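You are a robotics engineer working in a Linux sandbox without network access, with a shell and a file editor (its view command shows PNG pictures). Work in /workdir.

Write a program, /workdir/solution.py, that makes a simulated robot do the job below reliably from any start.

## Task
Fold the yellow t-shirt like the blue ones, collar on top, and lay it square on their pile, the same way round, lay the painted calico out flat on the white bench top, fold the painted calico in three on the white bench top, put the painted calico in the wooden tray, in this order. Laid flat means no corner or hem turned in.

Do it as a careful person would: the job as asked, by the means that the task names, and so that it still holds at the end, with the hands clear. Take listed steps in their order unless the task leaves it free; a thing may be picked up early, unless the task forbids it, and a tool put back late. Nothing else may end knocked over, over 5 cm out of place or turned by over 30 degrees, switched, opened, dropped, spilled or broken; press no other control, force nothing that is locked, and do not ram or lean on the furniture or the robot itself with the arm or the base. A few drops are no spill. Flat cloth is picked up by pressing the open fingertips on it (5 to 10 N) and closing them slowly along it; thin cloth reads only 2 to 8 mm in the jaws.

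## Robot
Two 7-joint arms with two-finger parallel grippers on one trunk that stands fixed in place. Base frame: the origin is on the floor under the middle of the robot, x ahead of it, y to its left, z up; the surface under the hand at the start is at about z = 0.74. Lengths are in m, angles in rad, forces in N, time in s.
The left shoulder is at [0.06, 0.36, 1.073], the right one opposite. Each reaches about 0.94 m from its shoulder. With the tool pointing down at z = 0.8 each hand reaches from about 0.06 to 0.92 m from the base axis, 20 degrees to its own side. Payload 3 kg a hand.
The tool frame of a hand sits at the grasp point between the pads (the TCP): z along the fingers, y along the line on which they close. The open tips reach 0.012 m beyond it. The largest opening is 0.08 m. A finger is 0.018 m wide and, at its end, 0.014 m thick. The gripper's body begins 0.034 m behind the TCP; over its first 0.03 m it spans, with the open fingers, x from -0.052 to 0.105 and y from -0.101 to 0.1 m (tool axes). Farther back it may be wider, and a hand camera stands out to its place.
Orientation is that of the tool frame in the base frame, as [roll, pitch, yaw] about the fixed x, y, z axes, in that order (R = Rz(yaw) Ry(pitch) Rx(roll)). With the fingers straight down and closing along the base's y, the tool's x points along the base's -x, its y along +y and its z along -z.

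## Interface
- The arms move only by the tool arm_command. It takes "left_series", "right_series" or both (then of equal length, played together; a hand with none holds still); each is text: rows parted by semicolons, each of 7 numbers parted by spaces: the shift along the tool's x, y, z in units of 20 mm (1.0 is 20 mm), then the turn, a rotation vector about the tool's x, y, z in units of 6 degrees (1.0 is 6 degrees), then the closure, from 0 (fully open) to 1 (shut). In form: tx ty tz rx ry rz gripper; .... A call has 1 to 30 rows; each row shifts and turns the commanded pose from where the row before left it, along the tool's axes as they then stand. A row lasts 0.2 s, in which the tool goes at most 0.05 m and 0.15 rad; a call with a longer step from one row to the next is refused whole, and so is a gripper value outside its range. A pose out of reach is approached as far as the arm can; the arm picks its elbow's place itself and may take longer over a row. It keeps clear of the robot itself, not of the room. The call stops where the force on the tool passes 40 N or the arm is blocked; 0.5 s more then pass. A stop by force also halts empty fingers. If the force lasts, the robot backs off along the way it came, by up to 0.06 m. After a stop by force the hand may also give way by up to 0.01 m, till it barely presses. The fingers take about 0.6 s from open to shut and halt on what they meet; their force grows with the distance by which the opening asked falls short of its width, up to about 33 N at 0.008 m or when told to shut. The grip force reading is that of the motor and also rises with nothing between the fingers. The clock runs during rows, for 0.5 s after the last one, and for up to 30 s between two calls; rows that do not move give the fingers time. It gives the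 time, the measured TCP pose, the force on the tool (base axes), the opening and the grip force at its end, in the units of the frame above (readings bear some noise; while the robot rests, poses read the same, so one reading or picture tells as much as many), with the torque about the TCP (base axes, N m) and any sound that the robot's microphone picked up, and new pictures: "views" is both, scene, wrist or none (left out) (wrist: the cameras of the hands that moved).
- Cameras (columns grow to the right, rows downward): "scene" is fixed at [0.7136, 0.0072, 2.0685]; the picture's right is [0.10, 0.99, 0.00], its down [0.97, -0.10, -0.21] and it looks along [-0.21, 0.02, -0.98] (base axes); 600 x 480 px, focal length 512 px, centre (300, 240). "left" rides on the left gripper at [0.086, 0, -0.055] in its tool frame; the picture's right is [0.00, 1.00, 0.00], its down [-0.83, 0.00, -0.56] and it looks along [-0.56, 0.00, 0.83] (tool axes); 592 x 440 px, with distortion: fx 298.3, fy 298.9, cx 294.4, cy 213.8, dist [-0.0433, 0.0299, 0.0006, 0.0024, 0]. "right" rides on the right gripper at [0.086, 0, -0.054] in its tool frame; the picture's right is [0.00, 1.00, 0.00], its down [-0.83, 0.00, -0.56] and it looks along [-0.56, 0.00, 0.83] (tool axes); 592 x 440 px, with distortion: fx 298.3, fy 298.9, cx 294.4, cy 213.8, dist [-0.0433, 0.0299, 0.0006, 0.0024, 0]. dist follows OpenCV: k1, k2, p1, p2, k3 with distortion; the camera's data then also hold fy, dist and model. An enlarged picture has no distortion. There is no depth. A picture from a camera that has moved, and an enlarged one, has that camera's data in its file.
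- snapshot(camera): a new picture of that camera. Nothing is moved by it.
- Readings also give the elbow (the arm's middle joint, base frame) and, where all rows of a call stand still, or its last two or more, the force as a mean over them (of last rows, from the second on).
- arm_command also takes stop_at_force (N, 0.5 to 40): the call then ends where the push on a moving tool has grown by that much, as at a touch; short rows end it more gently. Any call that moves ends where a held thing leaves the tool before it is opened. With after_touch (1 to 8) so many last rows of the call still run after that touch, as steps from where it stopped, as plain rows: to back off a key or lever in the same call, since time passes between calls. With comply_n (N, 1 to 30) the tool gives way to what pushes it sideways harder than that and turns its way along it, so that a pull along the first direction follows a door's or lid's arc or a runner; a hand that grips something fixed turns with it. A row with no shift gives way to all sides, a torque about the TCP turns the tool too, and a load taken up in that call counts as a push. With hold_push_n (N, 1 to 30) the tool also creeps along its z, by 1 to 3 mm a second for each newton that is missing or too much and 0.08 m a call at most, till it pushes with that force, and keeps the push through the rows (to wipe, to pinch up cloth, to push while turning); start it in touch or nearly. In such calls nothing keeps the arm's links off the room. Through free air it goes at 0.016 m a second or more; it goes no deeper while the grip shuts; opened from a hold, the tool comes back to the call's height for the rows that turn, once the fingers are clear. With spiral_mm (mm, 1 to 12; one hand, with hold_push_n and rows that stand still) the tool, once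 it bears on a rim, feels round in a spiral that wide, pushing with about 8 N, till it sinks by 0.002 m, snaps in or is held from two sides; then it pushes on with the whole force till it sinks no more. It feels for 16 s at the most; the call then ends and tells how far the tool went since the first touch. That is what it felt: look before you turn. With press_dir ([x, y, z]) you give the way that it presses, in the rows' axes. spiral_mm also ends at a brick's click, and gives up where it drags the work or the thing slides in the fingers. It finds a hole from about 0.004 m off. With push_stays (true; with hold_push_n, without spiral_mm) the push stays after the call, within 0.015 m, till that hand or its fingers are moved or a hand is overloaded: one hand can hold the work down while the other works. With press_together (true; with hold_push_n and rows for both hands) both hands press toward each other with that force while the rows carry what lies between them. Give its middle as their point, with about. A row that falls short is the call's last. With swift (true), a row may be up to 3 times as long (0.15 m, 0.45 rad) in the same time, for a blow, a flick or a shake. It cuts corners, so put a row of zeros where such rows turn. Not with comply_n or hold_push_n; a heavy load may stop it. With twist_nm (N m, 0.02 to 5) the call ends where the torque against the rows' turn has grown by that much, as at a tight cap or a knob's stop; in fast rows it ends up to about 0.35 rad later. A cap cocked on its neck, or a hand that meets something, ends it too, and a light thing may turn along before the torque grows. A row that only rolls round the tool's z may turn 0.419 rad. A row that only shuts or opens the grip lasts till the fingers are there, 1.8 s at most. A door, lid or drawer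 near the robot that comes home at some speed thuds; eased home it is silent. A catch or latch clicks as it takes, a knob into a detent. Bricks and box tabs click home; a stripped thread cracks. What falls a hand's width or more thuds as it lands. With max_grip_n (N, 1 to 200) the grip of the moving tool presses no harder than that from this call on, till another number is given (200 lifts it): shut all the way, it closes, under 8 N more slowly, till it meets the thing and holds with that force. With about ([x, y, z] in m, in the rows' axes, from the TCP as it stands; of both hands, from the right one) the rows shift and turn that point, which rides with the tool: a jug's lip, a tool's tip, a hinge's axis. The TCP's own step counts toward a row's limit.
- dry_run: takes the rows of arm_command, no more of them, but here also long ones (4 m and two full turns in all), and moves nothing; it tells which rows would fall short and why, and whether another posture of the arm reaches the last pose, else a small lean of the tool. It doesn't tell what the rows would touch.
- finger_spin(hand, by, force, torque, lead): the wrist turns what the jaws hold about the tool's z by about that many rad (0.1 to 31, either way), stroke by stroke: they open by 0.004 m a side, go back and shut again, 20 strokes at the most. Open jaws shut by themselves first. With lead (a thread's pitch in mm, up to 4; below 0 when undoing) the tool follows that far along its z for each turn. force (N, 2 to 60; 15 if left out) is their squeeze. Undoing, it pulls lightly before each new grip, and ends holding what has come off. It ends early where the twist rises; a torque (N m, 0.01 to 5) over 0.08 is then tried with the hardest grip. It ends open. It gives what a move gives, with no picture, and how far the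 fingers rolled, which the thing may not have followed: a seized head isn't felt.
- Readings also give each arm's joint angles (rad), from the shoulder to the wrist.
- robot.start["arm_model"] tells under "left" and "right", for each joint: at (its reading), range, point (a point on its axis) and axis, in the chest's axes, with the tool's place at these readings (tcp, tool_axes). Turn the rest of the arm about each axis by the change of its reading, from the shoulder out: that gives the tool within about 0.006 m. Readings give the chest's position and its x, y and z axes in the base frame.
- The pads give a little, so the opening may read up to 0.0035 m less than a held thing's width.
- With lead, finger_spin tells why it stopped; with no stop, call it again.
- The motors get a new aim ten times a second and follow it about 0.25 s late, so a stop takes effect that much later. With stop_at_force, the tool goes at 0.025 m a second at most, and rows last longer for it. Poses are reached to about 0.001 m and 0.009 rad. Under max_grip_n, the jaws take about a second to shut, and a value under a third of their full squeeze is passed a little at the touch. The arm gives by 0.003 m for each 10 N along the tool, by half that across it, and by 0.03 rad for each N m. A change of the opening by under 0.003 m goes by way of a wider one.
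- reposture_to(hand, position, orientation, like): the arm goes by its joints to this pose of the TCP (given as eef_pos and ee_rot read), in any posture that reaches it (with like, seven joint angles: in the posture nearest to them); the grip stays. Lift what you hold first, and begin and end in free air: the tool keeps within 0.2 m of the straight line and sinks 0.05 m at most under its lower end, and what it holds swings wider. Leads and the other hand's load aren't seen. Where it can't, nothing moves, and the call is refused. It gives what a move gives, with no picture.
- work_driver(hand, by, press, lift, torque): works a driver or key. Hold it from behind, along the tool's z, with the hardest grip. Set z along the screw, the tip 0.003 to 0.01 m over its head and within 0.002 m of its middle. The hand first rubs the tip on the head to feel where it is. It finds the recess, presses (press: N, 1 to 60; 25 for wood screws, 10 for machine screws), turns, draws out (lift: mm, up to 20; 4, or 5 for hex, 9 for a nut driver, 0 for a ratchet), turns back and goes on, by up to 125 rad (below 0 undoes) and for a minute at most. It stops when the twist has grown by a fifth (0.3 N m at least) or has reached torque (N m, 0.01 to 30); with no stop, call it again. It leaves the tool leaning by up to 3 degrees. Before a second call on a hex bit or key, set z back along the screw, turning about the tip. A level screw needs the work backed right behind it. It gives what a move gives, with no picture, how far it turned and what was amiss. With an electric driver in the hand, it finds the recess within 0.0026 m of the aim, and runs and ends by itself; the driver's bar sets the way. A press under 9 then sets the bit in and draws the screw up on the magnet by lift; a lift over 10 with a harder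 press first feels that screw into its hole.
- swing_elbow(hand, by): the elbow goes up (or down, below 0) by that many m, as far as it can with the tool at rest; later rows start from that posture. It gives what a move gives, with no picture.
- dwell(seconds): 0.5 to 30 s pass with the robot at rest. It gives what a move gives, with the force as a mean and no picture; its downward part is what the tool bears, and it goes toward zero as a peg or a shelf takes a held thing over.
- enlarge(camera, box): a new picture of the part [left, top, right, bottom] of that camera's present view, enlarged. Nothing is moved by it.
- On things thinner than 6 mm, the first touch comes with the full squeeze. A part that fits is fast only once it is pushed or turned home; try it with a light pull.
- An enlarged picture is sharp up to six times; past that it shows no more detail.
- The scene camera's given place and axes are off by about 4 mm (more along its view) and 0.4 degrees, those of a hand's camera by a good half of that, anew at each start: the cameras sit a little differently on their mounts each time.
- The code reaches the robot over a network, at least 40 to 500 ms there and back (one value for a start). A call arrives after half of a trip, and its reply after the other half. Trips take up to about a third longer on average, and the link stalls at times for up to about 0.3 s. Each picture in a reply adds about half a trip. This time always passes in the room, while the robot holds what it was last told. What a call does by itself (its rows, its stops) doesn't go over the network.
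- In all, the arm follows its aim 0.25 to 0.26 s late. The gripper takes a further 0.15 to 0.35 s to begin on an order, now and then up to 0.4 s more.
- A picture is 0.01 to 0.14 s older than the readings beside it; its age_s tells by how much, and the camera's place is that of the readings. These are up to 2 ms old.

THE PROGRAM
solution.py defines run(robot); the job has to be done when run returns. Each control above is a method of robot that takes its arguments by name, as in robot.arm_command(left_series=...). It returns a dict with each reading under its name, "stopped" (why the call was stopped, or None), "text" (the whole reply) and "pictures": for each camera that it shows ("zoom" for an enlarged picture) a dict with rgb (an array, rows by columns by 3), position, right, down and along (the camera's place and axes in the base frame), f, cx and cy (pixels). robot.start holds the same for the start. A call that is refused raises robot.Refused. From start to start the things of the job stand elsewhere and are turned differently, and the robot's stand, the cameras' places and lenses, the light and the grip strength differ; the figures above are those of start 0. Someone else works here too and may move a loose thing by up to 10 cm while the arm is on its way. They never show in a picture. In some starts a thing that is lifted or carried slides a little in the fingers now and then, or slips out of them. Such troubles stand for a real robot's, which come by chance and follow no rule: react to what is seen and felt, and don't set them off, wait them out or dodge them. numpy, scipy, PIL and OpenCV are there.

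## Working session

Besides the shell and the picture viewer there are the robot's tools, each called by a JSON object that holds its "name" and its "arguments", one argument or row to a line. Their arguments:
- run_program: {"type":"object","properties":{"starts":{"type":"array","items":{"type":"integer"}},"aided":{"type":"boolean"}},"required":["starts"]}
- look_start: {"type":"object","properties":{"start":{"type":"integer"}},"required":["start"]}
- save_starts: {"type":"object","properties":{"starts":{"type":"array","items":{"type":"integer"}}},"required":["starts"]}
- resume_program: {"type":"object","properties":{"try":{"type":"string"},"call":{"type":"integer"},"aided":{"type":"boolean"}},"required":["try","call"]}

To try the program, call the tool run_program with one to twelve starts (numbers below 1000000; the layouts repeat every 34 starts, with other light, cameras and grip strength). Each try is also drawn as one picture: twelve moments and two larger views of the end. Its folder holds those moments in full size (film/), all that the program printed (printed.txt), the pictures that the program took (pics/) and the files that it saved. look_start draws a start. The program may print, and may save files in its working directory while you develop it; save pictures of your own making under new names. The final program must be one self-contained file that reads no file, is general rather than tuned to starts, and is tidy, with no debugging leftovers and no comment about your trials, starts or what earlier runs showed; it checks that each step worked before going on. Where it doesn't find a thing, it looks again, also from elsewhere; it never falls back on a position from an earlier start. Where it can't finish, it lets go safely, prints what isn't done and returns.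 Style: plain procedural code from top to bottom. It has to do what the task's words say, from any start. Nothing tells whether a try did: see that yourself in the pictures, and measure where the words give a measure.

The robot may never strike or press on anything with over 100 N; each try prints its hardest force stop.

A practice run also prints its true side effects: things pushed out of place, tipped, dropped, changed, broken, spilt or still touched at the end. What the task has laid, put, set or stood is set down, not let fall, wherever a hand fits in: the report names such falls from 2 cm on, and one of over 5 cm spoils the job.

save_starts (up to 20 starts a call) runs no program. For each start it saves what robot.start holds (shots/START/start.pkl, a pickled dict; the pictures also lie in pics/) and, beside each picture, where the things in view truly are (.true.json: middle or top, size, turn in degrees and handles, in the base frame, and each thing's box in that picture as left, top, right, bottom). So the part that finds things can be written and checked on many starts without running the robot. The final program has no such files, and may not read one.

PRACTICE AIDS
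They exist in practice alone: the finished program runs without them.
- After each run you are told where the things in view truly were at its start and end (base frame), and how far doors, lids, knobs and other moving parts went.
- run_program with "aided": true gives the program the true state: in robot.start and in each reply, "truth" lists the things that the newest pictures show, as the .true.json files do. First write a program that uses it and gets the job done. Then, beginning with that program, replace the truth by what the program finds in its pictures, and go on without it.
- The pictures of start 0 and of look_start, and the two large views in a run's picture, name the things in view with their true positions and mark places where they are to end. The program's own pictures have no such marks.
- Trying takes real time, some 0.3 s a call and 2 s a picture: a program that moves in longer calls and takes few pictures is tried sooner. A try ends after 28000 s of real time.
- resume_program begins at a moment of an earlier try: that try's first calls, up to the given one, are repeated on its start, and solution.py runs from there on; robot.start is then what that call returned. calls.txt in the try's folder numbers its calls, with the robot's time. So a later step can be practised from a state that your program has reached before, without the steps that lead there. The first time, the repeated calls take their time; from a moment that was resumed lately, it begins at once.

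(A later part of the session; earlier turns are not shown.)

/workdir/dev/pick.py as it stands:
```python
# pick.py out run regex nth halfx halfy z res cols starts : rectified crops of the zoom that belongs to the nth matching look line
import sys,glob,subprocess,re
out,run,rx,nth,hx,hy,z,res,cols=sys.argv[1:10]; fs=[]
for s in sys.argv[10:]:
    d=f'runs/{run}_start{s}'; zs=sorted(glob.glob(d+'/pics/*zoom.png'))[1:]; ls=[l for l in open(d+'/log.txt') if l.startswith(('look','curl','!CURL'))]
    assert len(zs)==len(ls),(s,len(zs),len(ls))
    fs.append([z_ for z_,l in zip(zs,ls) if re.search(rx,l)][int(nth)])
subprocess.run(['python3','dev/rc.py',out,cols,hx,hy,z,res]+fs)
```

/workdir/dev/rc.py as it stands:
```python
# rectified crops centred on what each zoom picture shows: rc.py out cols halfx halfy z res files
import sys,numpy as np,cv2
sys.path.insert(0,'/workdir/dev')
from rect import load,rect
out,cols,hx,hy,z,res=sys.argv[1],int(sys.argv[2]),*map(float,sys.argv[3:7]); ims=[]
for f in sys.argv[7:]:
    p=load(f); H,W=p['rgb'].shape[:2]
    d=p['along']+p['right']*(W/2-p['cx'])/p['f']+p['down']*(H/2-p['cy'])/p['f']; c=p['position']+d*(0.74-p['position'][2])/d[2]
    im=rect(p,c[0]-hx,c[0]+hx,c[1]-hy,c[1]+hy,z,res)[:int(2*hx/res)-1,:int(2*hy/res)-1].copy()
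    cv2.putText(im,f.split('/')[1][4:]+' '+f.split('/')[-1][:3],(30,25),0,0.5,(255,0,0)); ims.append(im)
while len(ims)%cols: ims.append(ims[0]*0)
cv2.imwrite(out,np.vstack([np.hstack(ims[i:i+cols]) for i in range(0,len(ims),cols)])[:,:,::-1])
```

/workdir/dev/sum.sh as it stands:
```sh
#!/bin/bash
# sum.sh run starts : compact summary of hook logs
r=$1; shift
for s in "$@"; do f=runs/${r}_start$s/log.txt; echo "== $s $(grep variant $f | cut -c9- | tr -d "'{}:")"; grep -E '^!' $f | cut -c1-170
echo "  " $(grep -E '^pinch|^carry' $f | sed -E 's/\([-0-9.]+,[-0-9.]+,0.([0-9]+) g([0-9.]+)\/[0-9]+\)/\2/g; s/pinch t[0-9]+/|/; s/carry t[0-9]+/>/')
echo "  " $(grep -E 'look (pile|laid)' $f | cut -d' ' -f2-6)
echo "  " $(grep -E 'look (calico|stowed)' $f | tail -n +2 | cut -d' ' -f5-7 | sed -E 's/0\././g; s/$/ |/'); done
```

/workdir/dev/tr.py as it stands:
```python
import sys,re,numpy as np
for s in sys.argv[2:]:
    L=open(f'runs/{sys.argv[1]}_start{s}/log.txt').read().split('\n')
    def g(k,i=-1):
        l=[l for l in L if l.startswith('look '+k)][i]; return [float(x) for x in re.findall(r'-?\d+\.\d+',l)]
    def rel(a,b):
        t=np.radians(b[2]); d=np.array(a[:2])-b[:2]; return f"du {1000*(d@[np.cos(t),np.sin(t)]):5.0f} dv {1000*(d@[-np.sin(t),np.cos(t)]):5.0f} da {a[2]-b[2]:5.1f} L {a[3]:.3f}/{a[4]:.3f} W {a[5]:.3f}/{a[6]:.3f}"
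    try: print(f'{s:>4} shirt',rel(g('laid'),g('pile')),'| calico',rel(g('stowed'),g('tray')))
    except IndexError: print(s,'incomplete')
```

{"name": "run_program", "arguments": {
  "starts": [2,25,24,14,26,3,9,10,12,15,21,30]
}}

```text
start 2: the program ran to its end; ended at 415 s after 159 calls; force stops 0; side effects: none; picture: runs/030_start2/film.png
truly, at the start (base frame, m): yellow t-shirt middle [0.528, 0.02, 0.742]; painted calico middle [0.672, -0.416, 0.751]; white bench top top [0.597, 0.0, 0.74], turned -90.0 degrees; calico tray top [0.732, 0.457, 0.745], turned 2.0 degrees; folded blue t-shirt middle [0.397, -0.367, 0.771], turned -89.0 degrees; folded blue t-shirt middle [0.395, -0.364, 0.75], turned -92.0 degrees; wooden tray middle [0.732, 0.457, 0.752], turned 2.0 degrees
truly, at the end (base frame, m): yellow t-shirt middle [0.384, -0.37, 0.797]; painted calico middle [0.737, 0.456, 0.75]; white bench top top [0.597, 0.0, 0.74], turned -90.0 degrees; calico tray top [0.732, 0.457, 0.745], turned 2.0 degrees
Done.

start 25: the program ran to its end; ended at 376 s after 159 calls; force stops 0; side effects: none; picture: runs/030_start25/film.png
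truly, at the start (base frame, m): yellow t-shirt middle [0.561, 0.028, 0.742]; painted calico middle [0.722, -0.416, 0.751]; white bench top top [0.647, 0.0, 0.74], turned -90.0 degrees; calico tray top [0.517, 0.425, 0.745], turned 0.0 degrees; folded blue t-shirt middle [0.448, -0.338, 0.771], turned -90.0 degrees; folded blue t-shirt middle [0.447, -0.336, 0.75], turned -93.0 degrees; wooden tray middle [0.517, 0.425, 0.752], turned 0.0 degrees
truly, at the end (base frame, m): yellow t-shirt middle [0.435, -0.339, 0.795]; painted calico middle [0.513, 0.418, 0.75]; white bench top top [0.647, 0.0, 0.74], turned -90.0 degrees; calico tray top [0.517, 0.425, 0.745], turned 0.0 degrees
Done.

start 24: the program ran to its end; ended at 408 s after 142 calls; force stops 0; side effects: none; picture: runs/030_start24/film.png
truly, at the start (base frame, m): yellow t-shirt middle [0.528, 0.07, 0.742]; painted calico middle [0.704, -0.391, 0.741]; white bench top top [0.597, 0.05, 0.74], turned -90.0 degrees; calico tray top [0.551, 0.478, 0.745], turned -167.0 degrees; folded blue t-shirt middle [0.409, -0.319, 0.771], turned -88.0 degrees; wooden tray middle [0.551, 0.478, 0.752], turned -167.0 degrees
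truly, at the end (base frame, m): yellow t-shirt middle [0.393, -0.319, 0.795]; painted calico middle [0.553, 0.478, 0.75]; white bench top top [0.597, 0.05, 0.74], turned -90.0 degrees; calico tray top [0.551, 0.478, 0.745], turned -167.0 degrees
Done.

start 14: the program ran to its end; ended at 346 s after 141 calls; force stops 0; side effects: none; picture: runs/030_start14/film.png
truly, at the start (base frame, m): yellow t-shirt middle [0.528, 0.07, 0.742]; painted calico middle [0.689, -0.356, 0.741]; white bench top top [0.597, 0.05, 0.74], turned -90.0 degrees; calico tray top [0.602, 0.513, 0.745], turned -180.0 degrees; folded blue t-shirt middle [0.402, -0.289, 0.771], turned -93.0 degrees; folded blue t-shirt middle [0.401, -0.288, 0.75], turned -95.0 degrees; wooden tray middle [0.602, 0.513, 0.752], turned -180.0 degrees
truly, at the end (base frame, m): yellow t-shirt middle [0.392, -0.291, 0.797]; painted calico middle [0.592, 0.492, 0.751]; white bench top top [0.597, 0.05, 0.74], turned -90.0 degrees; calico tray top [0.602, 0.513, 0.745], turned -180.0 degrees
Done.

start 26: the program ran to its end; ended at 381 s after 142 calls; force stops 0; side effects: none; picture: runs/030_start26/film.png
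truly, at the start (base frame, m): yellow t-shirt middle [0.528, 0.07, 0.742]; painted calico middle [0.697, -0.376, 0.741]; white bench top top [0.597, 0.05, 0.74], turned -90.0 degrees; calico tray top [0.485, 0.492, 0.745], turned 18.0 degrees; folded blue t-shirt middle [0.405, -0.313, 0.771], turned -89.0 degrees; folded blue t-shirt middle [0.403, -0.31, 0.75], turned -91.0 degrees; wooden tray middle [0.485, 0.492, 0.752], turned 18.0 degrees
truly, at the end (base frame, m): yellow t-shirt middle [0.394, -0.312, 0.795]; painted calico middle [0.477, 0.466, 0.751]; white bench top top [0.597, 0.05, 0.74], turned -90.0 degrees; calico tray top [0.485, 0.492, 0.745], turned 18.0 degrees
Done.

start 3: the program ran to its end; ended at 345 s after 142 calls; force stops 0; side effects: none; picture: runs/030_start3/film.png
truly, at the start (base frame, m): yellow t-shirt middle [0.528, 0.12, 0.742]; painted calico middle [0.703, -0.319, 0.741]; white bench top top [0.597, 0.1, 0.74], turned -90.0 degrees; calico tray top [0.599, 0.537, 0.745], turned -6.0 degrees; folded blue t-shirt middle [0.405, -0.263, 0.771], turned -89.0 degrees; folded blue t-shirt middle [0.403, -0.26, 0.75], turned -91.0 degrees; wooden tray middle [0.599, 0.537, 0.752], turned -6.0 degrees
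truly, at the end (base frame, m): yellow t-shirt middle [0.4, -0.266, 0.796]; painted calico middle [0.597, 0.537, 0.75]; white bench top top [0.597, 0.1, 0.74], turned -90.0 degrees; calico tray top [0.599, 0.537, 0.745], turned -6.0 degrees
Done.

start 9: the program ran to its end; ended at 394 s after 141 calls; force stops 0; side effects: none; picture: runs/030_start9/film.png
truly, at the start (base frame, m): yellow t-shirt middle [0.578, 0.12, 0.742]; painted calico middle [0.759, -0.322, 0.741]; white bench top top [0.647, 0.1, 0.74], turned -90.0 degrees; calico tray top [0.599, 0.573, 0.745], turned -173.0 degrees; folded blue t-shirt middle [0.453, -0.275, 0.771], turned -91.0 degrees; folded blue t-shirt middle [0.451, -0.273, 0.75], turned -94.0 degrees; wooden tray middle [0.599, 0.573, 0.752], turned -173.0 degrees
truly, at the end (base frame, m): yellow t-shirt middle [0.455, -0.28, 0.796]; painted calico middle [0.607, 0.573, 0.75]; white bench top top [0.647, 0.1, 0.74], turned -90.0 degrees; calico tray top [0.599, 0.573, 0.745], turned -173.0 degrees
Done.

start 10: the program ran to its end; ended at 360 s after 142 calls; force stops 0; side effects: none; picture: runs/030_start10/film.png
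truly, at the start (base frame, m): yellow t-shirt middle [0.578, 0.17, 0.742]; painted calico middle [0.751, -0.248, 0.741]; white bench top top [0.647, 0.15, 0.74], turned -90.0 degrees; calico tray top [0.596, 0.597, 0.745], turned 7.0 degrees; folded blue t-shirt middle [0.455, -0.232, 0.771], turned -89.0 degrees; folded blue t-shirt middle [0.453, -0.228, 0.75], turned -91.0 degrees
truly, at the end (base frame, m): yellow t-shirt middle [0.446, -0.231, 0.794]; painted calico middle [0.598, 0.597, 0.751]; white bench top top [0.647, 0.15, 0.74], turned -90.0 degrees; calico tray top [0.596, 0.597, 0.745], turned 7.0 degrees
Done.

start 12: the program ran to its end; ended at 371 s after 150 calls; force stops 1, the hardest at 40 N; side effects: none; picture: runs/030_start12/film.png
truly, at the start (base frame, m): yellow t-shirt middle [0.478, 0.12, 0.742]; painted calico middle [0.664, -0.326, 0.741]; white bench top top [0.547, 0.1, 0.74], turned -90.0 degrees; calico tray top [0.51, 0.552, 0.745], turned -168.0 degrees; folded blue t-shirt middle [0.359, -0.242, 0.771], turned -89.0 degrees; wooden tray middle [0.51, 0.552, 0.752], turned -168.0 degrees
truly, at the end (base frame, m): yellow t-shirt middle [0.35, -0.241, 0.794]; painted calico middle [0.514, 0.548, 0.753]; white bench top top [0.547, 0.1, 0.74], turned -90.0 degrees; calico tray top [0.51, 0.552, 0.745], turned -168.0 degrees
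Done.

start 15: the program ran to its end; ended at 384 s after 142 calls; force stops 1, the hardest at 40 N; side effects: none; picture: runs/030_start15/film.png
truly, at the start (base frame, m): yellow t-shirt middle [0.578, 0.17, 0.742]; painted calico middle [0.762, -0.272, 0.741]; white bench top top [0.647, 0.15, 0.74], turned -90.0 degrees; calico tray top [0.691, 0.604, 0.745], turned -1.0 degrees; folded blue t-shirt middle [0.455, -0.213, 0.771], turned -89.0 degrees; folded blue t-shirt middle [0.453, -0.21, 0.75], turned -91.0 degrees
truly, at the end (base frame, m): yellow t-shirt middle [0.452, -0.212, 0.796]; painted calico middle [0.692, 0.599, 0.75]; white bench top top [0.647, 0.15, 0.74], turned -90.0 degrees; calico tray top [0.691, 0.604, 0.745], turned -1.0 degrees
Done.

start 21: the program ran to its end; ended at 343 s after 142 calls; force stops 0; side effects: none; picture: runs/030_start21/film.png
truly, at the start (base frame, m): yellow t-shirt middle [0.528, 0.12, 0.742]; painted calico middle [0.697, -0.305, 0.741]; white bench top top [0.597, 0.1, 0.74], turned -90.0 degrees; calico tray top [0.49, 0.539, 0.745], turned -4.0 degrees; folded blue t-shirt middle [0.395, -0.279, 0.771], turned -88.0 degrees; folded blue t-shirt middle [0.394, -0.275, 0.75], turned -91.0 degrees
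truly, at the end (base frame, m): yellow t-shirt middle [0.385, -0.28, 0.795]; painted calico middle [0.494, 0.534, 0.751]; white bench top top [0.597, 0.1, 0.74], turned -90.0 degrees; calico tray top [0.49, 0.539, 0.745], turned -4.0 degrees
Done.

start 30: the program ran to its end; ended at 395 s after 142 calls; force stops 0; side effects: none; picture: runs/030_start30/film.png
truly, at the start (base frame, m): yellow t-shirt middle [0.621, 0.186, 0.742]; painted calico middle [0.773, -0.247, 0.741]; white bench top top [0.647, 0.15, 0.74], turned -90.0 degrees; calico tray top [0.517, 0.575, 0.745], turned 0.0 degrees; folded blue t-shirt middle [0.455, -0.213, 0.771], turned -89.0 degrees; folded blue t-shirt middle [0.453, -0.21, 0.75], turned -91.0 degrees
truly, at the end (base frame, m): yellow t-shirt middle [0.452, -0.214, 0.795]; painted calico middle [0.508, 0.558, 0.75]; white bench top top [0.647, 0.15, 0.74], turned -90.0 degrees; calico tray top [0.517, 0.575, 0.745], turned 0.0 degrees
Done.
```

```bash
cd /workdir && bash dev/sum.sh 030 2 25 24 14 26 3 9 10 12 15 21 30; grep -h REPOSTURE runs/030_*/log.txt | awk '{print $(NF-1), $NF}' | sort | uniq -c | sort -k2 -n | tail -30; python3 dev/tr.py 030 2 25 24 14 26 3 9 10 12 15 21 30
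```

```text
== 2 
   | l2.8 r2.6 > l2.4 r2.6 | l2.8 r4.1 > l2.8 r4.1 | l3.7 r3.9 > l3.3 r3.9 | l7.5 r7.9 > l7.2 r7.1 | l2.5 r6.5 > l2.5 r2.6 | l2.7 r2.8 > l2.6 r2.8 | l7.4 > l4.9
   pile (0.393,-0.366) a0.1 L0.210/0.212 W0.178/0.179 laid_packet (0.392,-0.376) a-1.7 L0.215/0.217 W0.176/0.178
   L.269/.280 W.218/.265 A.0606 | L.392/.413 W.256/.276 A.0975 | L.390/.413 W.258/.277 A.0979 | L.413/.427 W.259/.273 A.1085 | L.416/.428 W.260/.276 A.1094 | L.413/.424 W.262/.278 A.1094 | L.280/.286 W.269/.277 A.0755 | L.144/.149 W.278/.282 A.0395 | L.144/.149 W.278/.282 A.0395 | L.264/.267 W.147/.152 A.0383 |
== 25 
   | l4.3 r4.2 > l4.1 r4.2 | l3.1 r4.3 > l2.9 r4.3 | l3.5 r4.1 > l3.5 r4.0 | l7.9 r7.5 > l7.1 r7.5 | l2.7 r2.8 > l2.7 r2.8 | l2.6 r2.7 > l2.6 r2.7 | l7.7 > l6.6
   pile (0.441,-0.333) a-0.8 L0.207/0.209 W0.179/0.181 laid_packet (0.438,-0.340) a-3.7 L0.216/0.220 W0.181/0.191
   L.267/.278 W.219/.257 A.0587 | L.389/.412 W.250/.276 A.0941 | L.390/.414 W.251/.280 A.0957 | L.411/.428 W.257/.274 A.1070 | L.415/.429 W.257/.275 A.1079 | L.413/.425 W.258/.276 A.1075 | L.276/.285 W.265/.275 A.0733 | L.144/.154 W.277/.280 A.0396 | L.144/.154 W.277/.280 A.0396 | L.261/.267 W.145/.152 A.0378 |
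== 24 
   | l3.2 r3.2 > l3.2 r3.0 | l3.1 r3.1 > l3.1 r3.1 | l4.2 r3.5 > l4.2 r3.5 | l8.3 r8.6 > l7.9 r7.9 | l2.5 r2.3 > l2.5 r2.3 | l2.3 r2.3 > l2.3 r2.3 | l4.8 > l4.7
   pile (0.404,-0.320) a1.6 L0.207/0.208 W0.179/0.181 laid_packet (0.400,-0.323) a-1.0 L0.218/0.222 W0.179/0.191
   L.307/.383 W.292/.436 A.0940 | L.416/.432 W.268/.279 A.1124 | L.416/.429 W.268/.279 A.1129 | L.279/.291 W.268/.277 A.0754 | L.142/.149 W.276/.280 A.0390 | L.141/.149 W.276/.280 A.0391 | L.268/.274 W.150/.159 A.0379 |
== 14 
   | l3.7 r2.7 > l3.4 r2.6 | l2.8 r4.0 > l2.4 r4.1 | l4.0 r4.5 > l3.8 r4.5 | l8.9 r6.6 > l8.0 r6.5 | l2.6 r2.4 > l2.6 r2.4 | l2.2 r2.3 > l2.2 r2.3 | l8.6 > l5.2
   pile (0.401,-0.286) a-3.3 L0.207/0.209 W0.181/0.183 laid_packet (0.400,-0.293) a-4.0 L0.217/0.219 W0.184/0.187
   L.368/.430 W.270/.286 A.0971 | L.418/.434 W.267/.281 A.1132 | L.416/.432 W.267/.279 A.1126 | L.277/.290 W.267/.276 A.0745 | L.140/.149 W.274/.277 A.0385 | L.140/.149 W.274/.277 A.0385 | L.259/.268 W.143/.150 A.0354 |
== 26 
   | l2.3 r3.0 > l2.2 r3.0 | l3.1 r2.2 > l3.3 r2.2 | l2.9 r3.1 > l2.9 r3.1 | l7.1 r8.3 > l7.0 r7.4 | l2.2 r2.5 > l2.2 r2.5 | l2.2 r2.6 > l2.2 r2.6 | l6.5 > l5.7
   pile (0.402,-0.312) a0.5 L0.213/0.215 W0.179/0.181 laid_packet (0.403,-0.312) a-1.1 L0.219/0.223 W0.193/0.203
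   L.416/.434 W.268/.282 A.1100 | L.420/.434 W.267/.282 A.1139 | L.417/.433 W.268/.281 A.1135 | L.280/.290 W.269/.280 A.0758 | L.140/.146 W.275/.280 A.0383 | L.140/.146 W.275/.280 A.0382 | L.259/.269 W.142/.152 A.0357 |
== 3 
   | l3.9 r3.4 > l3.7 r3.3 | l2.7 r2.3 > l2.7 r2.3 | l3.3 r3.0 > l3.2 r3.0 | l6.1 r8.2 > l6.0 r7.2 | l2.6 r2.6 > l2.4 r2.6 | l2.5 r2.5 > l2.5 r2.5 | l6.1 > l5.5
   pile (0.402,-0.263) a0.7 L0.211/0.214 W0.178/0.180 laid_packet (0.405,-0.272) a-2.1 L0.216/0.222 W0.191/0.202
   L.398/.434 W.267/.281 A.1020 | L.418/.432 W.266/.281 A.1127 | L.417/.430 W.266/.281 A.1127 | L.278/.289 W.267/.272 A.0747 | L.138/.148 W.275/.278 A.0382 | L.138/.147 W.274/.278 A.0383 | L.260/.266 W.144/.152 A.0371 |
== 9 
   | l3.2 r3.9 > l2.8 r3.9 | l3.7 r3.8 > l3.6 r3.8 | l3.4 r3.3 > l3.4 r3.3 | l6.4 r6.3 > l6.2 r6.2 | l2.5 r2.5 > l2.5 r2.5 | l2.4 r2.4 > l2.4 r2.4 | l6.0 > l5.1
   pile (0.454,-0.278) a-1.9 L0.210/0.212 W0.180/0.182 laid_packet (0.464,-0.288) a-2.3 L0.219/0.223 W0.188/0.193
   L.395/.428 W.271/.290 A.1058 | L.420/.434 W.267/.282 A.1138 | L.419/.434 W.267/.281 A.1135 | L.278/.291 W.269/.278 A.0753 | L.138/.146 W.274/.277 A.0380 | L.138/.146 W.274/.277 A.0380 | L.267/.274 W.136/.149 A.0359 |
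== 10 
   | l2.9 r2.8 > l3.0 r2.8 | l2.2 r3.1 > l2.1 r3.1 | l3.3 r2.8 > l3.3 r2.8 | l7.3 r8.1 > l7.1 r7.3 | l2.2 r2.7 > l2.2 r2.7 | l2.5 r2.5 > l2.3 r2.5 | l7.5 > l6.3
   pile (0.451,-0.228) a0.5 L0.208/0.209 W0.179/0.180 laid_packet (0.453,-0.231) a0.7 L0.217/0.219 W0.186/0.196
   L.411/.430 W.266/.279 A.1066 | L.417/.431 W.266/.280 A.1124 | L.417/.432 W.266/.281 A.1128 | L.276/.289 W.267/.274 A.0742 | L.140/.148 W.274/.275 A.0387 | L.140/.148 W.274/.275 A.0387 | L.260/.266 W.133/.145 A.0343 |
== 12 
!SEND stopped in row 9 (left hand): the force on the tool passed its limit at 40 N (the readings t345 l(0.386,0.167,0.7540 g64.1/0)
   | l3.3 r3.4 > l3.2 r3.4 | l3.2 r3.4 > l3.0 r3.4 | l4.8 r8.0 > l4.8 r7.8 | l7.2 r8.4 > l6.9 r7.8 | l5.9 r2.3 > l2.6 r2.3 | l2.2 r5.8 > l2.2 r2.3 | l10.4 > l6.5
   pile (0.357,-0.235) a0.1 L0.209/0.212 W0.180/0.182 laid_packet (0.358,-0.237) a-1.4 L0.218/0.221 W0.190/0.203
   L.370/.428 W.271/.289 A.0979 | L.417/.433 W.267/.280 A.1126 | L.416/.432 W.266/.280 A.1124 | L.275/.287 W.266/.273 A.0738 | L.138/.147 W.273/.275 A.0377 | L.138/.147 W.273/.275 A.0377 | L.254/.270 W.134/.141 A.0344 |
== 15 
!SEND stopped in row 10 (left hand): the force on the tool passed its limit at 40 N (the reading t352 l(0.390,0.194,0.7540 g64.7/0)
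   | l2.6 r3.4 > l2.4 r3.4 | l2.7 r4.0 > l2.4 r3.8 | l4.5 r3.2 > l4.3 r3.2 | l8.7 r7.5 > l8.8 r6.6 | l2.3 r2.2 > l2.7 r2.2 | l2.3 r2.3 > l2.3 r2.3 | l8.6 > l6.7
   pile (0.454,-0.210) a0.6 L0.208/0.209 W0.180/0.182 laid_packet (0.460,-0.212) a1.0 L0.220/0.223 W0.190/0.196
   L.306/.364 W.280/.401 A.0876 | L.414/.426 W.264/.276 A.1085 | L.412/.429 W.266/.275 A.1108 | L.277/.288 W.266/.273 A.0743 | L.142/.150 W.273/.276 A.0387 | L.141/.150 W.273/.276 A.0387 | L.260/.270 W.150/.153 A.0380 |
== 21 
   | l3.0 r3.4 > l2.8 r3.4 | l3.4 r3.8 > l3.1 r3.8 | l3.0 r4.1 > l3.0 r4.1 | l7.1 r8.1 > l6.8 r7.6 | l2.3 r2.3 > l2.3 r2.3 | l2.4 r2.5 > l2.4 r2.6 | l5.9 > l5.3
   pile (0.396,-0.277) a1.1 L0.209/0.211 W0.179/0.181 laid_packet (0.397,-0.281) a-0.0 L0.219/0.221 W0.185/0.188
   L.417/.432 W.266/.281 A.1111 | L.418/.433 W.267/.281 A.1131 | L.418/.432 W.267/.282 A.1132 | L.277/.288 W.268/.277 A.0748 | L.138/.147 W.274/.275 A.0381 | L.138/.147 W.274/.276 A.0381 | L.260/.266 W.132/.142 A.0345 |
== 30 
   | l2.7 r4.5 > l2.7 r4.4 | l2.9 r2.9 > l2.9 r2.9 | l3.7 r3.8 > l3.8 r3.5 | l7.1 r8.0 > l6.8 r7.9 | l2.6 r2.3 > l2.6 r2.3 | l2.5 r5.4 > l2.5 r2.8 | l8.7 > l7.2
   pile (0.452,-0.215) a0.7 L0.207/0.209 W0.180/0.182 laid_packet (0.459,-0.216) a1.1 L0.225/0.228 W0.184/0.191
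   L.326/.401 W.279/.370 A.0913 | L.417/.428 W.265/.278 A.1105 | L.418/.432 W.266/.280 A.1129 | L.278/.290 W.271/.277 A.0755 | L.138/.150 W.276/.279 A.0386 | L.138/.150 W.276/.279 A.0386 | L.261/.269 W.145/.152 A.0367 |
      7 1.5 None
     16 1.6 None
     11 1.7 None
     15 1.8 None
     11 1.9 None
      4 2.0 None
      1 2.2 None
      1 2.5 None
      1 4.8 None
      1 5.0 None
      4 5.2 None
      1 5.3 None
      1 5.4 None
      2 5.5 None
      4 5.6 None
      1 5.9 None
      2 6.0 None
      1 6.1 None
      1 6.2 None
      2 6.3 None
   2 shirt du    -1 dv   -10 da  -1.8 L 0.215/0.217 W 0.176/0.178 | calico du     8 dv     3 da  -2.4 L 0.264/0.267 W 0.147/0.152
  25 shirt du    -3 dv    -7 da  -2.9 L 0.216/0.220 W 0.181/0.191 | calico du    -1 dv    -5 da  -2.8 L 0.261/0.267 W 0.145/0.152
  24 shirt du    -4 dv    -3 da  -2.6 L 0.218/0.222 W 0.179/0.191 | calico du     5 dv     3 da  -1.5 L 0.268/0.274 W 0.150/0.159
  14 shirt du    -1 dv    -7 da  -0.7 L 0.217/0.219 W 0.184/0.187 | calico du    -3 dv   -15 da  -4.6 L 0.259/0.268 W 0.143/0.150
  26 shirt du     1 dv    -0 da  -1.6 L 0.219/0.223 W 0.193/0.203 | calico du   -10 dv   -19 da  -9.2 L 0.259/0.269 W 0.142/0.152
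   3 shirt du     3 dv    -9 da  -2.8 L 0.216/0.222 W 0.191/0.202 | calico du     1 dv     4 da   1.3 L 0.260/0.266 W 0.144/0.152
   9 shirt du    10 dv   -10 da  -0.4 L 0.219/0.223 W 0.188/0.193 | calico du    11 dv     8 da   2.5 L 0.267/0.274 W 0.136/0.149
  10 shirt du     2 dv    -3 da   0.2 L 0.217/0.219 W 0.186/0.196 | calico du     4 dv     8 da   0.4 L 0.260/0.266 W 0.133/0.145
  12 shirt du     1 dv    -2 da  -1.5 L 0.218/0.221 W 0.190/0.203 | calico du     5 dv    -3 da   1.7 L 0.254/0.270 W 0.134/0.141
  15 shirt du     6 dv    -2 da   0.4 L 0.220/0.223 W 0.190/0.196 | calico du     4 dv    -1 da   1.6 L 0.260/0.270 W 0.150/0.153
  21 shirt du     1 dv    -4 da  -1.1 L 0.219/0.221 W 0.185/0.188 | calico du     6 dv    -1 da  -2.4 L 0.260/0.266 W 0.132/0.142
  30 shirt du     7 dv    -1 da   0.4 L 0.225/0.228 W 0.184/0.191 | calico du    -6 dv   -12 da  -7.7 L 0.261/0.269 W 0.145/0.152
```

```bash
cd /workdir && python3 dev/pick.py /tmp/p30.png 030 laid 0 0.17 0.14 0.79 0.0008 4 2 25 24 14 26 3 9 10 12 15 21 30; python3 dev/pick.py /tmp/t30.png 030 'curl|CURL' -1 0.2 0.14 0.75 0.0009 4 2 25 24 14 26 3 9 10 12 15 21 30
```

```text
(no output)
```

View /tmp/p30.png

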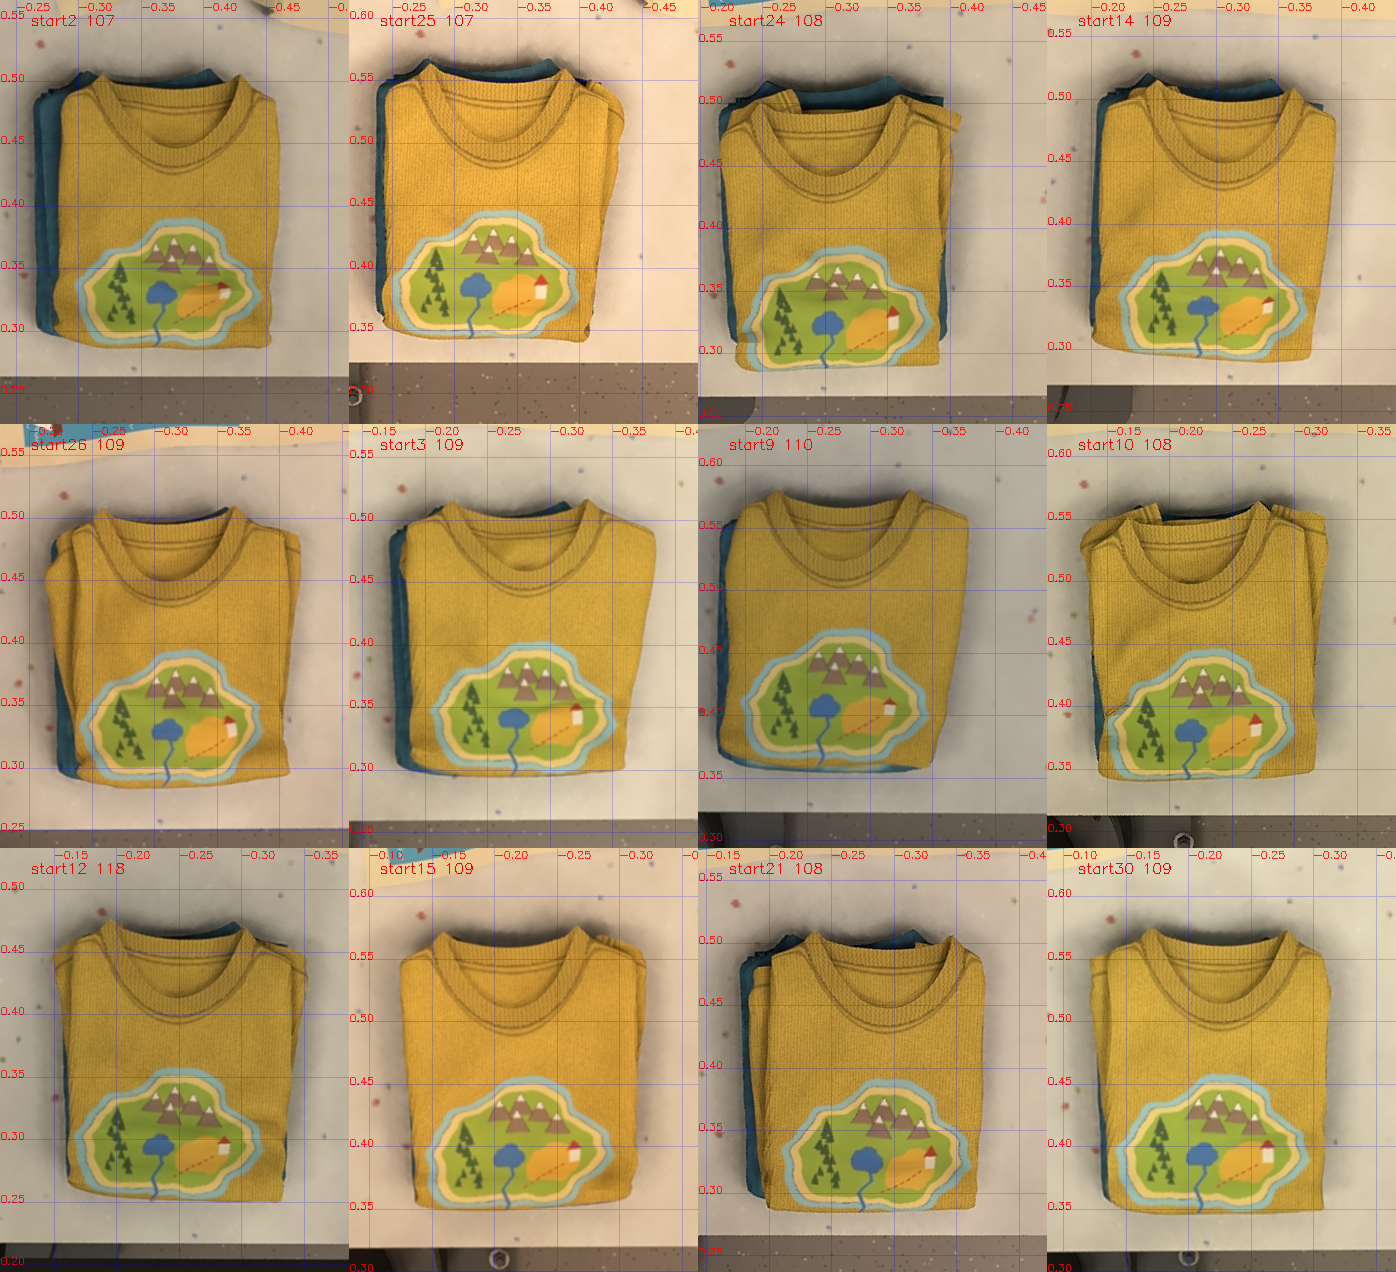

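View /tmp/t30.png

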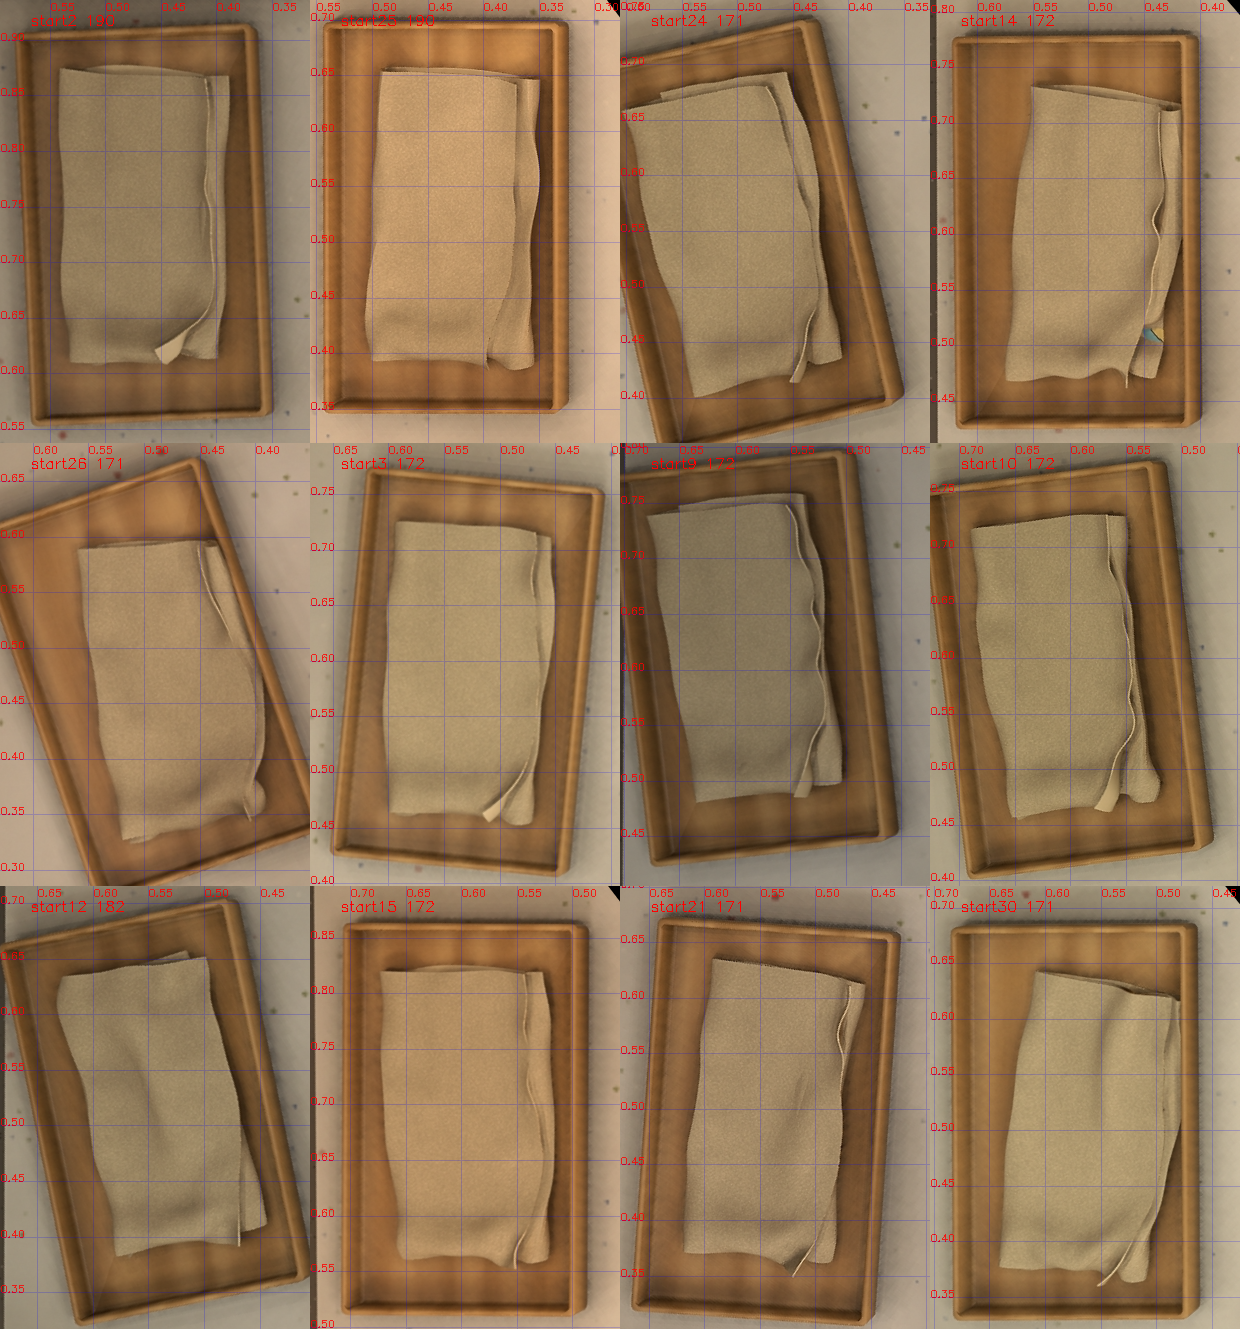

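```bash
cd /workdir && cp dev/final.py dev/final_030.py; grep -l "40 N" runs/0[12]*/log.txt runs/030*/log.txt | while read f; do echo $f $(grep "40 N" $f | cut -c1-200 | sed 's/the force on the tool passed its limit at//'); done | tail -40; for s in 2 25 24 14 26 3 9 10 12 15 21 30; do echo $s $(grep -E 'g7[45]\.[0-9]/0\) l\[' runs/030_start$s/q.txt | tail -1 | cut -c1-100); done; grep -A4 -E 'g7[45]\.[0-9]/0\) l\[' runs/030_start12/q.txt | cut -c1-110;  cat runs/030_start12/log.txt | grep -v REPOS | cut -c1-150
```

```text
runs/014_start27/log.txt STOP stopped in row 9 (left hand): 40 N (the readings are from after the stop); the commanded
runs/014_start4/log.txt STOP stopped in row 10 (left hand): 40 N (the readings are from after the stop); the commande
runs/014_start6/log.txt STOP stopped in row 9 (left hand): 40 N (the readings are from after the stop); the commanded STOP stopped in row 12 (left hand): 40 N (the readings are from after the stop); the commande
runs/015_start0/log.txt STOP stopped in row 11 (left hand): 40 N (the readings are from after the stop); the commande
runs/015_start18/log.txt STOP stopped in row 11 (left hand): 40 N (the readings are from after the stop); the commande
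runs/015_start6/log.txt STOP stopped in row 10 (left hand): 40 N (the readings are from after the stop); the commande
runs/017_start16/log.txt !SEND stopped in row 10 (left hand): 40 N (the reading t334 l(0.376,0.211,0.7544 g36.5/0)
runs/019_start14/log.txt !SEND stopped in row 14 (right hand): 40 N (the readin t123 l(0.625,0.105,0.8642 g3.2/44) r(0.623,-0.027,0.8645 g3.0/43)
runs/020_start6/log.txt !SEND stopped in row 10 (left hand): 40 N (the reading t207 l(0.408,0.193,0.7538 g53.9/0) r(0.552,-0.241,0.9503 g79.7/0)
runs/029_start16/log.txt !SEND stopped in row 10 (left hand): 40 N (the reading t343 l(0.380,0.198,0.7542 g64.4/0)
runs/030_start12/log.txt !SEND stopped in row 9 (left hand): 40 N (the readings t345 l(0.386,0.167,0.7540 g64.1/0)
runs/030_start15/log.txt !SEND stopped in row 10 (left hand): 40 N (the reading t352 l(0.390,0.194,0.7540 g64.7/0)
2 t380 l(0.377,0.048,0.7607 g75.4/0) l[0.32,0.46,0.34,2.5,-0.74,0.25,-0.28] r[-0.59,-0.63,-0.01,2.21,-
25 t349 l(0.388,0.072,0.7609 g75.5/0) l[0.26,0.44,0.32,2.53,-0.77,0.22,-0.43] r[-0.6,-0.63,-0.01,2.21,-
24 t376 l(0.381,0.082,0.7590 g75.4/0) l[0.6,0.4,0.05,2.6,-0.34,0.12,-0.69] r[-0.37,-0.64,-0.15,2.21,-0.
14 t315 l(0.378,0.112,0.7603 g75.2/0) l[0.38,0.38,0.16,2.64,-0.64,0.12,-0.38] r[-0.28,-0.65,-0.22,2.2,-
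26 t350 l(0.393,0.085,0.7599 g75.3/0) l[0.44,0.42,0.15,2.57,-0.54,0.15,-0.67] r[-0.21,-0.66,-0.26,2.19,
3 t316 l(0.375,0.127,0.7614 g75.3/0) l[0.32,0.37,0.17,2.66,-0.74,0.12,-0.31] r[-0.59,-0.63,-0.01,2.21,
9 t356 l(0.377,0.123,0.7623 g75.0/0) l[0.37,0.36,0.14,2.66,-0.69,0.12,-0.43] r[-0.59,-0.63,-0.01,2.21,
10 t323 l(0.389,0.172,0.7606 g74.8/0) l[0.46,0.34,-0.01,2.74,-0.35,0.03,-0.77] r[-0.59,-0.63,-0.01,2.21
12 t342 l(0.385,0.167,0.7588 g75.5/0) l[0.24,0.36,0.13,2.69,-0.79,0.08,-0.39] r[-0.59,-0.63,-0.01,2.21,
15 t349 l(0.390,0.194,0.7595 g75.3/0) l[0.27,0.34,0.05,2.74,-0.68,0.04,-0.64] r[-0.22,-0.67,-0.26,2.21,
21 t308 l(0.374,0.119,0.7599 g75.7/0) l[0.36,0.38,0.15,2.65,-0.72,0.11,-0.34] r[-0.59,-0.63,-0.01,2.21,
30 t362 l(0.380,0.181,0.7606 g75.5/0) l[0.3,0.34,0.05,2.74,-0.74,0.04,-0.54] r[-0.17,-0.69,-0.29,2.22,-
t339 l(0.377,0.166,0.8079 g75.5/0) l[0.04,0.16,0.42,2.8,-0.44,0.18,-0.65] r[-0.59,-0.63,-0.01,2.21,-0.0,1.56,-
t342 l(0.385,0.167,0.7588 g75.5/0) l[0.24,0.36,0.13,2.69,-0.79,0.08,-0.39] r[-0.59,-0.63,-0.01,2.21,-0.0,1.56,
t345 l(0.386,0.167,0.7540 g64.1/0) l[0.27,0.38,0.1,2.68,-0.82,0.08,-0.37] r[-0.59,-0.63,-0.01,2.21,-0.0,1.56,-
t347 l(0.386,0.167,0.7550 g10.4/27) l[0.27,0.38,0.1,2.68,-0.82,0.08,-0.37] r[-0.59,-0.63,-0.01,2.21,-0.0,1.56,
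t351 l(0.619,0.175,1.0261 g6.6/17) l[-0.24,0.43,0.63,1.65,-0.11,1.46,-1.14] r[-0.59,-0.63,-0.01,2.21,-0.0,1.56
t357 l(0.644,0.581,1.0380 g6.5/16) l[-0.71,0.28,0.39,1.81,-0.13,1.08,-1.65] r[-0.59,-0.63,-0.01,2.21,-0.0,1.56
warp [ 9.989e-01  8.000e-04  3.500e-03 -8.000e-04  9.989e-01 -1.300e-02] {'left': [0.11, 0.14], 'right': [0.13, 0.14], 'scene': [0.07, 0.13]}
look pile (0.357,-0.235) a0.1 L0.209/0.212 W0.180/0.182 A0.0370
look tray (0.511,0.554) a11.7 L0.349/0.349 W0.208/0.209 A0.0725
look shirt (0.461,0.124) a-0.2 L0.428/0.445 W0.328/0.488 A0.1560
press t23 l(0.682,0.125,0.7547 g59.9/0) r(0.411,0.125,0.7547 g59.9/0)
look shirt (0.526,0.125) a0.0 L0.427/0.443 W0.327/0.484 A0.1543
edge r -1
edge l 2
pinch t43 l(0.629,0.361,0.7543 g3.3/28) r(0.338,0.279,0.7547 g3.4/19)
carry t46 l(0.627,0.107,0.7599 g3.2/28) r(0.338,0.184,0.7603 g3.4/19)
look shirt (0.521,0.105) a-1.0 L0.429/0.445 W0.263/0.340 A0.1194
press t69 l(0.683,0.149,0.7554 g59.4/0) r(0.403,0.190,0.7549 g60.0/0)
look shirt (0.527,0.164) a-1.7 L0.429/0.449 W0.265/0.349 A0.1201
edge r 8
edge l 4
pinch t91 l(0.637,-0.040,0.7545 g3.2/9) r(0.337,0.037,0.7544 g3.4/18)
carry t95 l(0.635,0.241,0.7599 g3.0/8) r(0.337,0.158,0.7602 g3.4/17)
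look shirt (0.527,0.196) a0.6 L0.427/0.443 W0.175/0.179 A0.0746
look calico (0.667,-0.296) a85.1 L0.370/0.429 W0.271/0.289 A0.0980
look shirt (0.527,0.196) a0.6 L0.427/0.443 W0.175/0.179 A0.0746
press t120 l(0.665,0.041,0.7581 g60.0/0) r(0.385,0.041,0.7569 g59.9/0)
look shirt (0.524,0.042) a-0.2 L0.429/0.444 W0.175/0.178 A0.0749
edge l -4
edge r 1
pinch t143 l(0.324,0.109,0.7563 g4.8/29) r(0.319,-0.024,0.7563 g8.0/5)
carry t147 l(0.725,0.109,0.7668 g4.8/28) r(0.718,-0.025,0.7677 g7.8/4)
look shirt (0.645,0.041) a-1.2 L0.219/0.225 W0.177/0.180 A0.0387
press t174 r(0.480,0.039,0.7631 g79.6/0)
look packet (0.479,0.051) a1.3 L0.222/0.224 W0.178/0.180 A0.0394
edge l 6
edge r 1
pinch t202 l(0.585,0.120,0.7603 g7.2/24) r(0.585,-0.013,0.7603 g8.4/10)
follow [ 0.357 -0.235]
carry t215 l(0.284,-0.165,0.8131 g6.9/22) r(0.284,-0.299,0.8133 g7.8/9)
look laid_packet (0.358,-0.237) a-1.4 L0.218/0.221 W0.190/0.203 A0.0404
look calico (0.667,-0.296) a85.2 L0.370/0.428 W0.271/0.289 A0.0979
press t243 r(0.639,0.177,0.7539 g60.1/0)
look calico (0.669,0.010) a84.0 L0.417/0.433 W0.267/0.280 A0.1126
press t262 l(0.452,0.280,0.7538 g59.9/0) r(0.452,0.061,0.7535 g59.9/0)
look calico (0.492,0.170) a89.6 L0.416/0.432 W0.266/0.280 A0.1124
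edge l 0
edge r 5
pinch t285 l(0.608,-0.024,0.7537 g5.9/5) r(0.375,-0.035,0.7538 g2.3/28)
carry t288 l(0.609,0.158,0.7564 g2.6/29) r(0.376,0.164,0.7576 g2.3/27)
look calico (0.494,0.213) a90.6 L0.275/0.287 W0.266/0.273 A0.0738
edge l 2
edge r -2
pinch t316 l(0.605,0.338,0.7539 g2.2/28) r(0.370,0.325,0.7539 g5.8/4)
carry t320 l(0.605,0.150,0.7597 g2.2/28) r(0.372,0.142,0.7590 g2.3/28)
look calico (0.493,0.169) a91.7 L0.138/0.147 W0.273/0.275 A0.0377
curl 0.0
look calico (0.493,0.169) a91.7 L0.138/0.147 W0.273/0.275 A0.0377
edge l -4
!SEND stopped in row 9 (left hand): the force on the tool passed its limit at 40 N (the readings t345 l(0.386,0.167,0.7540 g64.1/0)
pinch t347 l(0.386,0.167,0.7550 g10.4/27)
follow [0.511 0.554]
carry t361 l(0.427,0.533,0.7645 g6.5/17)
look tray (0.511,0.554) a11.7 L0.349/0.349 W0.208/0.209 A0.0725
look stowed_calico (0.517,0.552) a13.4 L0.254/0.270 W0.134/0.141 A0.0344
curl 0.0
end t370  2618
```

```bash
cd /workdir && cat dev/pick.py; python3 dev/pick.py /tmp/f30.png 030 'look calico' 5 0.17 0.25 0.742 0.0007 2 2 25; tail -24 runs/030_start12/calls.txt
```

```text
# pick.py out run regex nth halfx halfy z res cols starts : rectified crops of the zoom that belongs to the nth matching look line
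import sys,glob,subprocess,re
out,run,rx,nth,hx,hy,z,res,cols=sys.argv[1:10]; fs=[]
for s in sys.argv[10:]:
    d=f'runs/{run}_start{s}'; zs=sorted(glob.glob(d+'/pics/*zoom.png'))[1:]; ls=[l for l in open(d+'/log.txt') if l.startswith(('look','curl','!CURL'))]
    assert len(zs)==len(ls),(s,len(zs),len(ls))
    fs.append([z_ for z_,l in zip(zs,ls) if re.search(rx,l)][int(nth)])
subprocess.run(['python3','dev/rc.py',out,cols,hx,hy,z,res]+fs)
127 334.0 s snapshot
128 334.3 s enlarge
129 334.5 s snapshot
130 334.6 s enlarge
131 334.7 s snapshot
132 335.0 s enlarge
133 339.3 s arm_command
134 339.4 s snapshot
135 342.1 s arm_command
136 344.8 s arm_command
137 347.4 s arm_command
138 347.5 s snapshot
139 351.2 s arm_command
140 356.6 s arm_command
141 361.4 s arm_command
142 364.1 s arm_command
143 368.5 s arm_command
144 370.0 s reposture_to
145 370.1 s snapshot
146 370.4 s enlarge
147 370.6 s snapshot
148 370.9 s enlarge
149 371.1 s snapshot
150 371.2 s enlarge
```

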